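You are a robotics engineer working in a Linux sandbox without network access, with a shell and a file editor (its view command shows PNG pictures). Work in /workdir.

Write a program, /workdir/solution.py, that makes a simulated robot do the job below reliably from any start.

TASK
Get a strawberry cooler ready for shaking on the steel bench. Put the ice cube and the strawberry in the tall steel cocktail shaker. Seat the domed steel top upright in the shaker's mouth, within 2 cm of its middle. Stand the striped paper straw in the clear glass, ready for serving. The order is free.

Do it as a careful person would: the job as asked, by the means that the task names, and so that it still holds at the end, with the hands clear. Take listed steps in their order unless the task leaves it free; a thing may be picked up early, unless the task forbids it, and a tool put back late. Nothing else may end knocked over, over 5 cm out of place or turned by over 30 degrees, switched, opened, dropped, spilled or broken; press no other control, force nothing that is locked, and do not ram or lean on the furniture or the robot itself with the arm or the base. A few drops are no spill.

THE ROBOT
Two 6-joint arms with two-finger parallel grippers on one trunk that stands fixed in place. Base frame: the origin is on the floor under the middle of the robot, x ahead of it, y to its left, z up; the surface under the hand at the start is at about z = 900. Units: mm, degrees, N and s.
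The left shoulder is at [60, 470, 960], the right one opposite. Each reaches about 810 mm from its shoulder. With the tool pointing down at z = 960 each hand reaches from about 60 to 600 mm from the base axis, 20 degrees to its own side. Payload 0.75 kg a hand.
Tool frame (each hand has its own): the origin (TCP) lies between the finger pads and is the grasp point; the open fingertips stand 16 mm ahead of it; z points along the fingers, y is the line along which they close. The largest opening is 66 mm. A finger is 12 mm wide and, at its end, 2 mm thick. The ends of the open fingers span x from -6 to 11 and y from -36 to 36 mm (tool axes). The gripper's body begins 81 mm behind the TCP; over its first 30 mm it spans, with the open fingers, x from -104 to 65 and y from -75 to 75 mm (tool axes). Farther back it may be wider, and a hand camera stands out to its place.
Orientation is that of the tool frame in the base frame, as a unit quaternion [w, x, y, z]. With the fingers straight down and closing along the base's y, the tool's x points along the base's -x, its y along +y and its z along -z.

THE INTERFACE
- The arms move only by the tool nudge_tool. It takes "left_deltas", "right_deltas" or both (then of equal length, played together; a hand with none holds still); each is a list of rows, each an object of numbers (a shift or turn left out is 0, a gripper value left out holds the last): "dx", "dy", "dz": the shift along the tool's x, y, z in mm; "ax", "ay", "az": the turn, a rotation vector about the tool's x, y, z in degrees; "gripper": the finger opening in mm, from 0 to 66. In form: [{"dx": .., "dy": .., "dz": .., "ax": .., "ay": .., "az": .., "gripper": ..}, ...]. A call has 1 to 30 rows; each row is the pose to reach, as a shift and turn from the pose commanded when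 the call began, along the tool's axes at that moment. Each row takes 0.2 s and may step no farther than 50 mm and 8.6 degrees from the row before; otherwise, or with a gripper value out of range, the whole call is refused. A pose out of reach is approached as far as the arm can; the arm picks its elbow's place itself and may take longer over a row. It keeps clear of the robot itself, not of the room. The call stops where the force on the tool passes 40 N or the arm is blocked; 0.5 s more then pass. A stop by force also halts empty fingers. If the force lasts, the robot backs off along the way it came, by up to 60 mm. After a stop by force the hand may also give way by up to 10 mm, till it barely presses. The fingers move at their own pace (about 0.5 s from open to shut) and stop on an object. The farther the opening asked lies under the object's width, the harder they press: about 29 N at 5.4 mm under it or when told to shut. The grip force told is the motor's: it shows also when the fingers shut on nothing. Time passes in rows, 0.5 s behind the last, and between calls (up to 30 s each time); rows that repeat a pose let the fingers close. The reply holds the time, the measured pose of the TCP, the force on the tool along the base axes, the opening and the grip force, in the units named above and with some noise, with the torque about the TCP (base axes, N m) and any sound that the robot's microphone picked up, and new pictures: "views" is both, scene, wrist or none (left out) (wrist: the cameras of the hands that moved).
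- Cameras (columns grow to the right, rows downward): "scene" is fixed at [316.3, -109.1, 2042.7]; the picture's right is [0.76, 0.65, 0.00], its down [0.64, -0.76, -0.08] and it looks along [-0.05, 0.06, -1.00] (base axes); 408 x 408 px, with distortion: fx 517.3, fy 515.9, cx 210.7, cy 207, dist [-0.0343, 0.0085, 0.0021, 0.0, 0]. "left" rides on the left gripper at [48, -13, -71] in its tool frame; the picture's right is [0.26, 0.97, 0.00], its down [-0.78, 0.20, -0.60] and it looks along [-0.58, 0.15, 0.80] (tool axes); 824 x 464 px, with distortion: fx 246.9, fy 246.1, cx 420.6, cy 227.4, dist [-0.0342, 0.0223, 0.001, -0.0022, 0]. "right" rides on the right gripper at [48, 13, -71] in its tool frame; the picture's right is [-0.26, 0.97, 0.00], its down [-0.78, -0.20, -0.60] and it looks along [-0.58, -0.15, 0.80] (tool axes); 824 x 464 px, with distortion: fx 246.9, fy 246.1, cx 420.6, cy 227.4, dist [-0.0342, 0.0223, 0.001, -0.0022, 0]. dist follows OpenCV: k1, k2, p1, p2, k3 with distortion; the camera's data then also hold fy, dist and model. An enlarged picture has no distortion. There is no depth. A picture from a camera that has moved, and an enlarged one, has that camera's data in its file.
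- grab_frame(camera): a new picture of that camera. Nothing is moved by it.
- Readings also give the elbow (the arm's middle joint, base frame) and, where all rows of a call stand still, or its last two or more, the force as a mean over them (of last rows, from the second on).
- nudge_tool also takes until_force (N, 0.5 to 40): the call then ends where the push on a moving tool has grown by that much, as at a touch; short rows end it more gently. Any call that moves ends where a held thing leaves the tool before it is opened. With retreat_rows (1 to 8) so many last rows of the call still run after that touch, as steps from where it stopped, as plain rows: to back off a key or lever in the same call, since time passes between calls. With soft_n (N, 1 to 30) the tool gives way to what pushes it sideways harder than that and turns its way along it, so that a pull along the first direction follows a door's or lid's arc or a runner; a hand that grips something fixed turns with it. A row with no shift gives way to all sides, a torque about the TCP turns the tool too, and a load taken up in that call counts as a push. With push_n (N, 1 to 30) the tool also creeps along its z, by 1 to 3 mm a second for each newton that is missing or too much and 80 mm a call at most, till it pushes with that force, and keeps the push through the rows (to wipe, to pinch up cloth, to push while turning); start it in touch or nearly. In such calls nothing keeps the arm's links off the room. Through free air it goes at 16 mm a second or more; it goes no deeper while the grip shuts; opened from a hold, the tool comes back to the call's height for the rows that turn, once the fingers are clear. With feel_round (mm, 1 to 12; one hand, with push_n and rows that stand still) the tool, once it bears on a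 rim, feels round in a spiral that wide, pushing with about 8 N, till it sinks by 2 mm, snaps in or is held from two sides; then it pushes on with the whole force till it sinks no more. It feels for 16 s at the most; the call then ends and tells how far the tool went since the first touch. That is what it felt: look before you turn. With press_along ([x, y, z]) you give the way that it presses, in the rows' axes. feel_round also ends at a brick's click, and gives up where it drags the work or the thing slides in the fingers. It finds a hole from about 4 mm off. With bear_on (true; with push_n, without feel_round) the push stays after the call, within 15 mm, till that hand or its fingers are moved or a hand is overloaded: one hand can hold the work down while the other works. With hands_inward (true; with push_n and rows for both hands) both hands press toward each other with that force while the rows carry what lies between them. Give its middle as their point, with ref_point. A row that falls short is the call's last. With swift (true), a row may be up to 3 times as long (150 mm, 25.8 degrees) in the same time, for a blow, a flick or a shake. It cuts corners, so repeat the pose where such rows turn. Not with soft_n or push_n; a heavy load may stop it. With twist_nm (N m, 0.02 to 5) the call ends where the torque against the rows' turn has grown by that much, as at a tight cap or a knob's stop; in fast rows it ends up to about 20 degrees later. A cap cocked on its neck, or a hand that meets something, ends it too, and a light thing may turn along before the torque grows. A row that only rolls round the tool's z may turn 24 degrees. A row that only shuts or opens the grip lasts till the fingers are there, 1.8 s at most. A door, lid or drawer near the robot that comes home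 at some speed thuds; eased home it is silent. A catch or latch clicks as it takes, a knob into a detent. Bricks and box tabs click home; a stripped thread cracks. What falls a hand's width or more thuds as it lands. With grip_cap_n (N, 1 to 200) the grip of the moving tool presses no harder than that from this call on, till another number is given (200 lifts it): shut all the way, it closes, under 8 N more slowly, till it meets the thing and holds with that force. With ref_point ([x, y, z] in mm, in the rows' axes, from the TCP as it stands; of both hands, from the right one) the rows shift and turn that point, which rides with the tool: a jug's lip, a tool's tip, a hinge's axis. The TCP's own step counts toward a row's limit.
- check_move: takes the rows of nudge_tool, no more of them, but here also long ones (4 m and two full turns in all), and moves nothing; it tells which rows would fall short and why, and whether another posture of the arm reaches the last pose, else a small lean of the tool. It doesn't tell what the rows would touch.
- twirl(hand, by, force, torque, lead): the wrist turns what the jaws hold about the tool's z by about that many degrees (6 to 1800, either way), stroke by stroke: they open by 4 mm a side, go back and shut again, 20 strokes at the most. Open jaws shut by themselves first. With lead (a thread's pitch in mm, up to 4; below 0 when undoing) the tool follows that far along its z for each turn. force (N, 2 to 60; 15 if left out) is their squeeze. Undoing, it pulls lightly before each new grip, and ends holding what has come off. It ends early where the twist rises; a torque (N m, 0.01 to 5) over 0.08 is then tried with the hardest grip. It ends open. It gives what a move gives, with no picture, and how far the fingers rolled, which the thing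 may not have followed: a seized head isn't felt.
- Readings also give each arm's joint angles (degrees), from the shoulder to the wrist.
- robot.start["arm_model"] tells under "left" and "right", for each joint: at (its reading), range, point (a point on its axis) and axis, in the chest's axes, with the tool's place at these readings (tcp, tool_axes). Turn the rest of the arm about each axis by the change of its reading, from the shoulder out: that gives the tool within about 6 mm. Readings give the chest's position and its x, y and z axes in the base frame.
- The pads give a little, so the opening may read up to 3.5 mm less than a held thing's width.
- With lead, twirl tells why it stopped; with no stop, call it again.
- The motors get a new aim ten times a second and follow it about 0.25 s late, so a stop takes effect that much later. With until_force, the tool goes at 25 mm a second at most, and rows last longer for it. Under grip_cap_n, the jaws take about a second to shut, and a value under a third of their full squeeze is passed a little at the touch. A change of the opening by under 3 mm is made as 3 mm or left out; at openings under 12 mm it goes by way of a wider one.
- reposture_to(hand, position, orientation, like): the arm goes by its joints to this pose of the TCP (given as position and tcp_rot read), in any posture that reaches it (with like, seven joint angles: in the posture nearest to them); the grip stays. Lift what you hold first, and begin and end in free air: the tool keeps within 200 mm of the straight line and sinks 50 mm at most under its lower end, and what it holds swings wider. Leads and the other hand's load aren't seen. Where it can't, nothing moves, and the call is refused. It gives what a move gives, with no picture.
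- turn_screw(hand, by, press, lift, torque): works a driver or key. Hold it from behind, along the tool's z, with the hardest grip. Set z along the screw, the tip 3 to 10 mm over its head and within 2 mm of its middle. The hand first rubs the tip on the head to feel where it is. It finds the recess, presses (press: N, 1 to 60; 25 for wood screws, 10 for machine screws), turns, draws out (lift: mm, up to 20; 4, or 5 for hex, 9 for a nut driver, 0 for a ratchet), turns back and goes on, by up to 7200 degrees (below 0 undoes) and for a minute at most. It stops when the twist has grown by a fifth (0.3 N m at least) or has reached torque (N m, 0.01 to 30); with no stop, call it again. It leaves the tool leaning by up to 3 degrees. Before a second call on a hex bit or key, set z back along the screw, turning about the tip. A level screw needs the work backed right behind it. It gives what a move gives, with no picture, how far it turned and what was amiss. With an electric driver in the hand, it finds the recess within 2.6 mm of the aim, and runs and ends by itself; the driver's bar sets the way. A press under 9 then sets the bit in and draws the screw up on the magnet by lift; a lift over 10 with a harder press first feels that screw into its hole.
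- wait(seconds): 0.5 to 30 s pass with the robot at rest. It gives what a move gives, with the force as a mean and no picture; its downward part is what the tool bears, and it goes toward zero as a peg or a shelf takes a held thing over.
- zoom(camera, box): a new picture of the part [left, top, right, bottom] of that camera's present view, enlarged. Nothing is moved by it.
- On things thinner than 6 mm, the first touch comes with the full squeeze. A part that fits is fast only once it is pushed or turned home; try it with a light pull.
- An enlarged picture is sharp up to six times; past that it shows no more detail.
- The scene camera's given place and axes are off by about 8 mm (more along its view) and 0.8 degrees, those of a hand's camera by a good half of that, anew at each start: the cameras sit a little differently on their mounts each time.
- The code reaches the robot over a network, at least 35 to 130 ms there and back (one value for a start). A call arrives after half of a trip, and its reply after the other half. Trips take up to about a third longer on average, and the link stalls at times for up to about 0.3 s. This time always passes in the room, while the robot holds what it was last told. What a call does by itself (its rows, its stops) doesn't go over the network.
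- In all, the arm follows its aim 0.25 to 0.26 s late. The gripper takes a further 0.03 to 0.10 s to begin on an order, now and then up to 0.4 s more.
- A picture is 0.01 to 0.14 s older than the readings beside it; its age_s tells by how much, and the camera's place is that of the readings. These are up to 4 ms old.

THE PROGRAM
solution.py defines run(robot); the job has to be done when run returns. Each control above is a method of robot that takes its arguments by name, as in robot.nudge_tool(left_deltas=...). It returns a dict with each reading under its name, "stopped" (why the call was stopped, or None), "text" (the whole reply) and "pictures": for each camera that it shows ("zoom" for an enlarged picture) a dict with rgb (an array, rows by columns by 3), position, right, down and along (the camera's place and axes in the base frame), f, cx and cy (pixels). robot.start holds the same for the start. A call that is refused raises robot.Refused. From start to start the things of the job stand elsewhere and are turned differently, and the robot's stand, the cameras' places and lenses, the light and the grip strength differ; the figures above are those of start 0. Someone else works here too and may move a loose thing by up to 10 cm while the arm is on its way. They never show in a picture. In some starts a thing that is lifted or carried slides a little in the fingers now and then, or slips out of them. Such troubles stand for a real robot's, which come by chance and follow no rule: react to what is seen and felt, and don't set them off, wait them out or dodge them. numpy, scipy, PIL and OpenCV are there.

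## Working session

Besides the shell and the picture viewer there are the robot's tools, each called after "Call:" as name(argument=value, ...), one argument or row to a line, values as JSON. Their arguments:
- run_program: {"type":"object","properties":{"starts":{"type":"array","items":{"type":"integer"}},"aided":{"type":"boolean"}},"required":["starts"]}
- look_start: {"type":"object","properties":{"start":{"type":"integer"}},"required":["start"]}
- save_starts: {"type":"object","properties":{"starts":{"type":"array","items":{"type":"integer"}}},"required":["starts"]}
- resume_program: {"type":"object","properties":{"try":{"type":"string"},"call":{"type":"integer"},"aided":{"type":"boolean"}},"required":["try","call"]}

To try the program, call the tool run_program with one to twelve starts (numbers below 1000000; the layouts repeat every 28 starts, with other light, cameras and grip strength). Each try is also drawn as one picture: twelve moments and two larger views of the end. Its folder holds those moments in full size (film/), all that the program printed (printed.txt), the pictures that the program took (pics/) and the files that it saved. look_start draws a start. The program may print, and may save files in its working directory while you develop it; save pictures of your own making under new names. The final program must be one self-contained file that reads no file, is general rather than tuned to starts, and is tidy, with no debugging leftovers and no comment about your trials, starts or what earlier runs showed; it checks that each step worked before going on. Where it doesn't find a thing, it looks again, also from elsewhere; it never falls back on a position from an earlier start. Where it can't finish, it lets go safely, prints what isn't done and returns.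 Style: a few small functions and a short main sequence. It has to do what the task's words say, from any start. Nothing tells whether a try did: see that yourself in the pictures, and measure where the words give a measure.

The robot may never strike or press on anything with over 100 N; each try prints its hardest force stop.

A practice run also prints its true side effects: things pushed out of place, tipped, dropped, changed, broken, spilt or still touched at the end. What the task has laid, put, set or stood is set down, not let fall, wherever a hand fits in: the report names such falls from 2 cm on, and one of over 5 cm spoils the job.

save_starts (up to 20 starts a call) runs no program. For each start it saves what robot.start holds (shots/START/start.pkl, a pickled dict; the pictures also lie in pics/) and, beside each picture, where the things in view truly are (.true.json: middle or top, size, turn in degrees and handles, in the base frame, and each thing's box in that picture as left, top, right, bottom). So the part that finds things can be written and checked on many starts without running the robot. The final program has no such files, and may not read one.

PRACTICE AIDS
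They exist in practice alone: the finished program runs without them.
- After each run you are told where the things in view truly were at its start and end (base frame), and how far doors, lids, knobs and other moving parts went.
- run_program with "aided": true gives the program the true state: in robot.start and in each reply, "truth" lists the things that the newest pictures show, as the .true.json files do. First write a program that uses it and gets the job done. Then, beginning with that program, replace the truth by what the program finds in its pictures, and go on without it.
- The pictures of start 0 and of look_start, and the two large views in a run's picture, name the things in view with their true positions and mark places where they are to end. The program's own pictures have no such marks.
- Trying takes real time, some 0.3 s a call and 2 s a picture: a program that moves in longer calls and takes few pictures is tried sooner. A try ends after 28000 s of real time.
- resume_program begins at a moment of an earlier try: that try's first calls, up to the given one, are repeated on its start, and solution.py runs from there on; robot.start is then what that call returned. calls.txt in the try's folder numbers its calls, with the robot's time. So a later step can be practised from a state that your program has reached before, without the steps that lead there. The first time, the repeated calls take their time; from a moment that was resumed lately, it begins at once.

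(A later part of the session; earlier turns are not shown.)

View /workdir/dev/a.png

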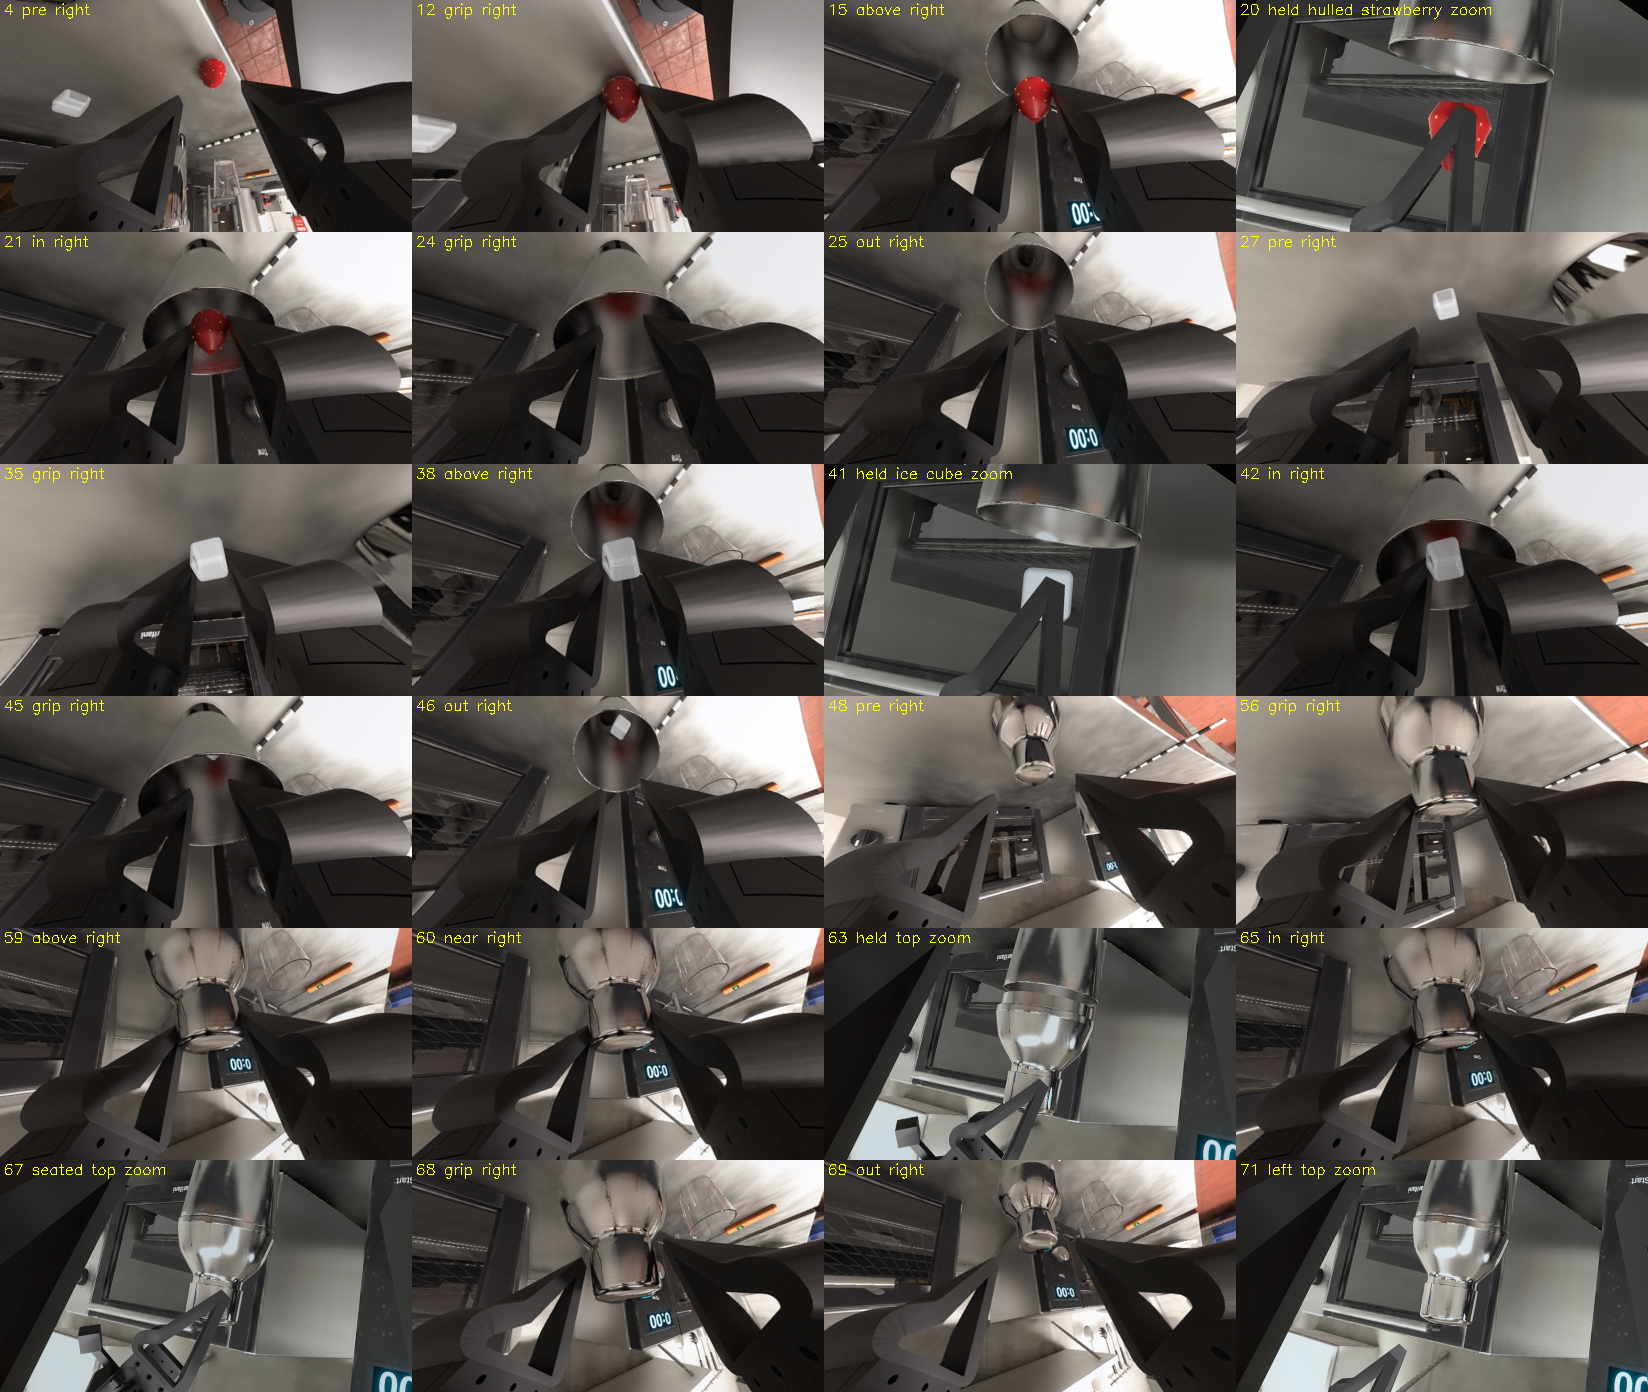

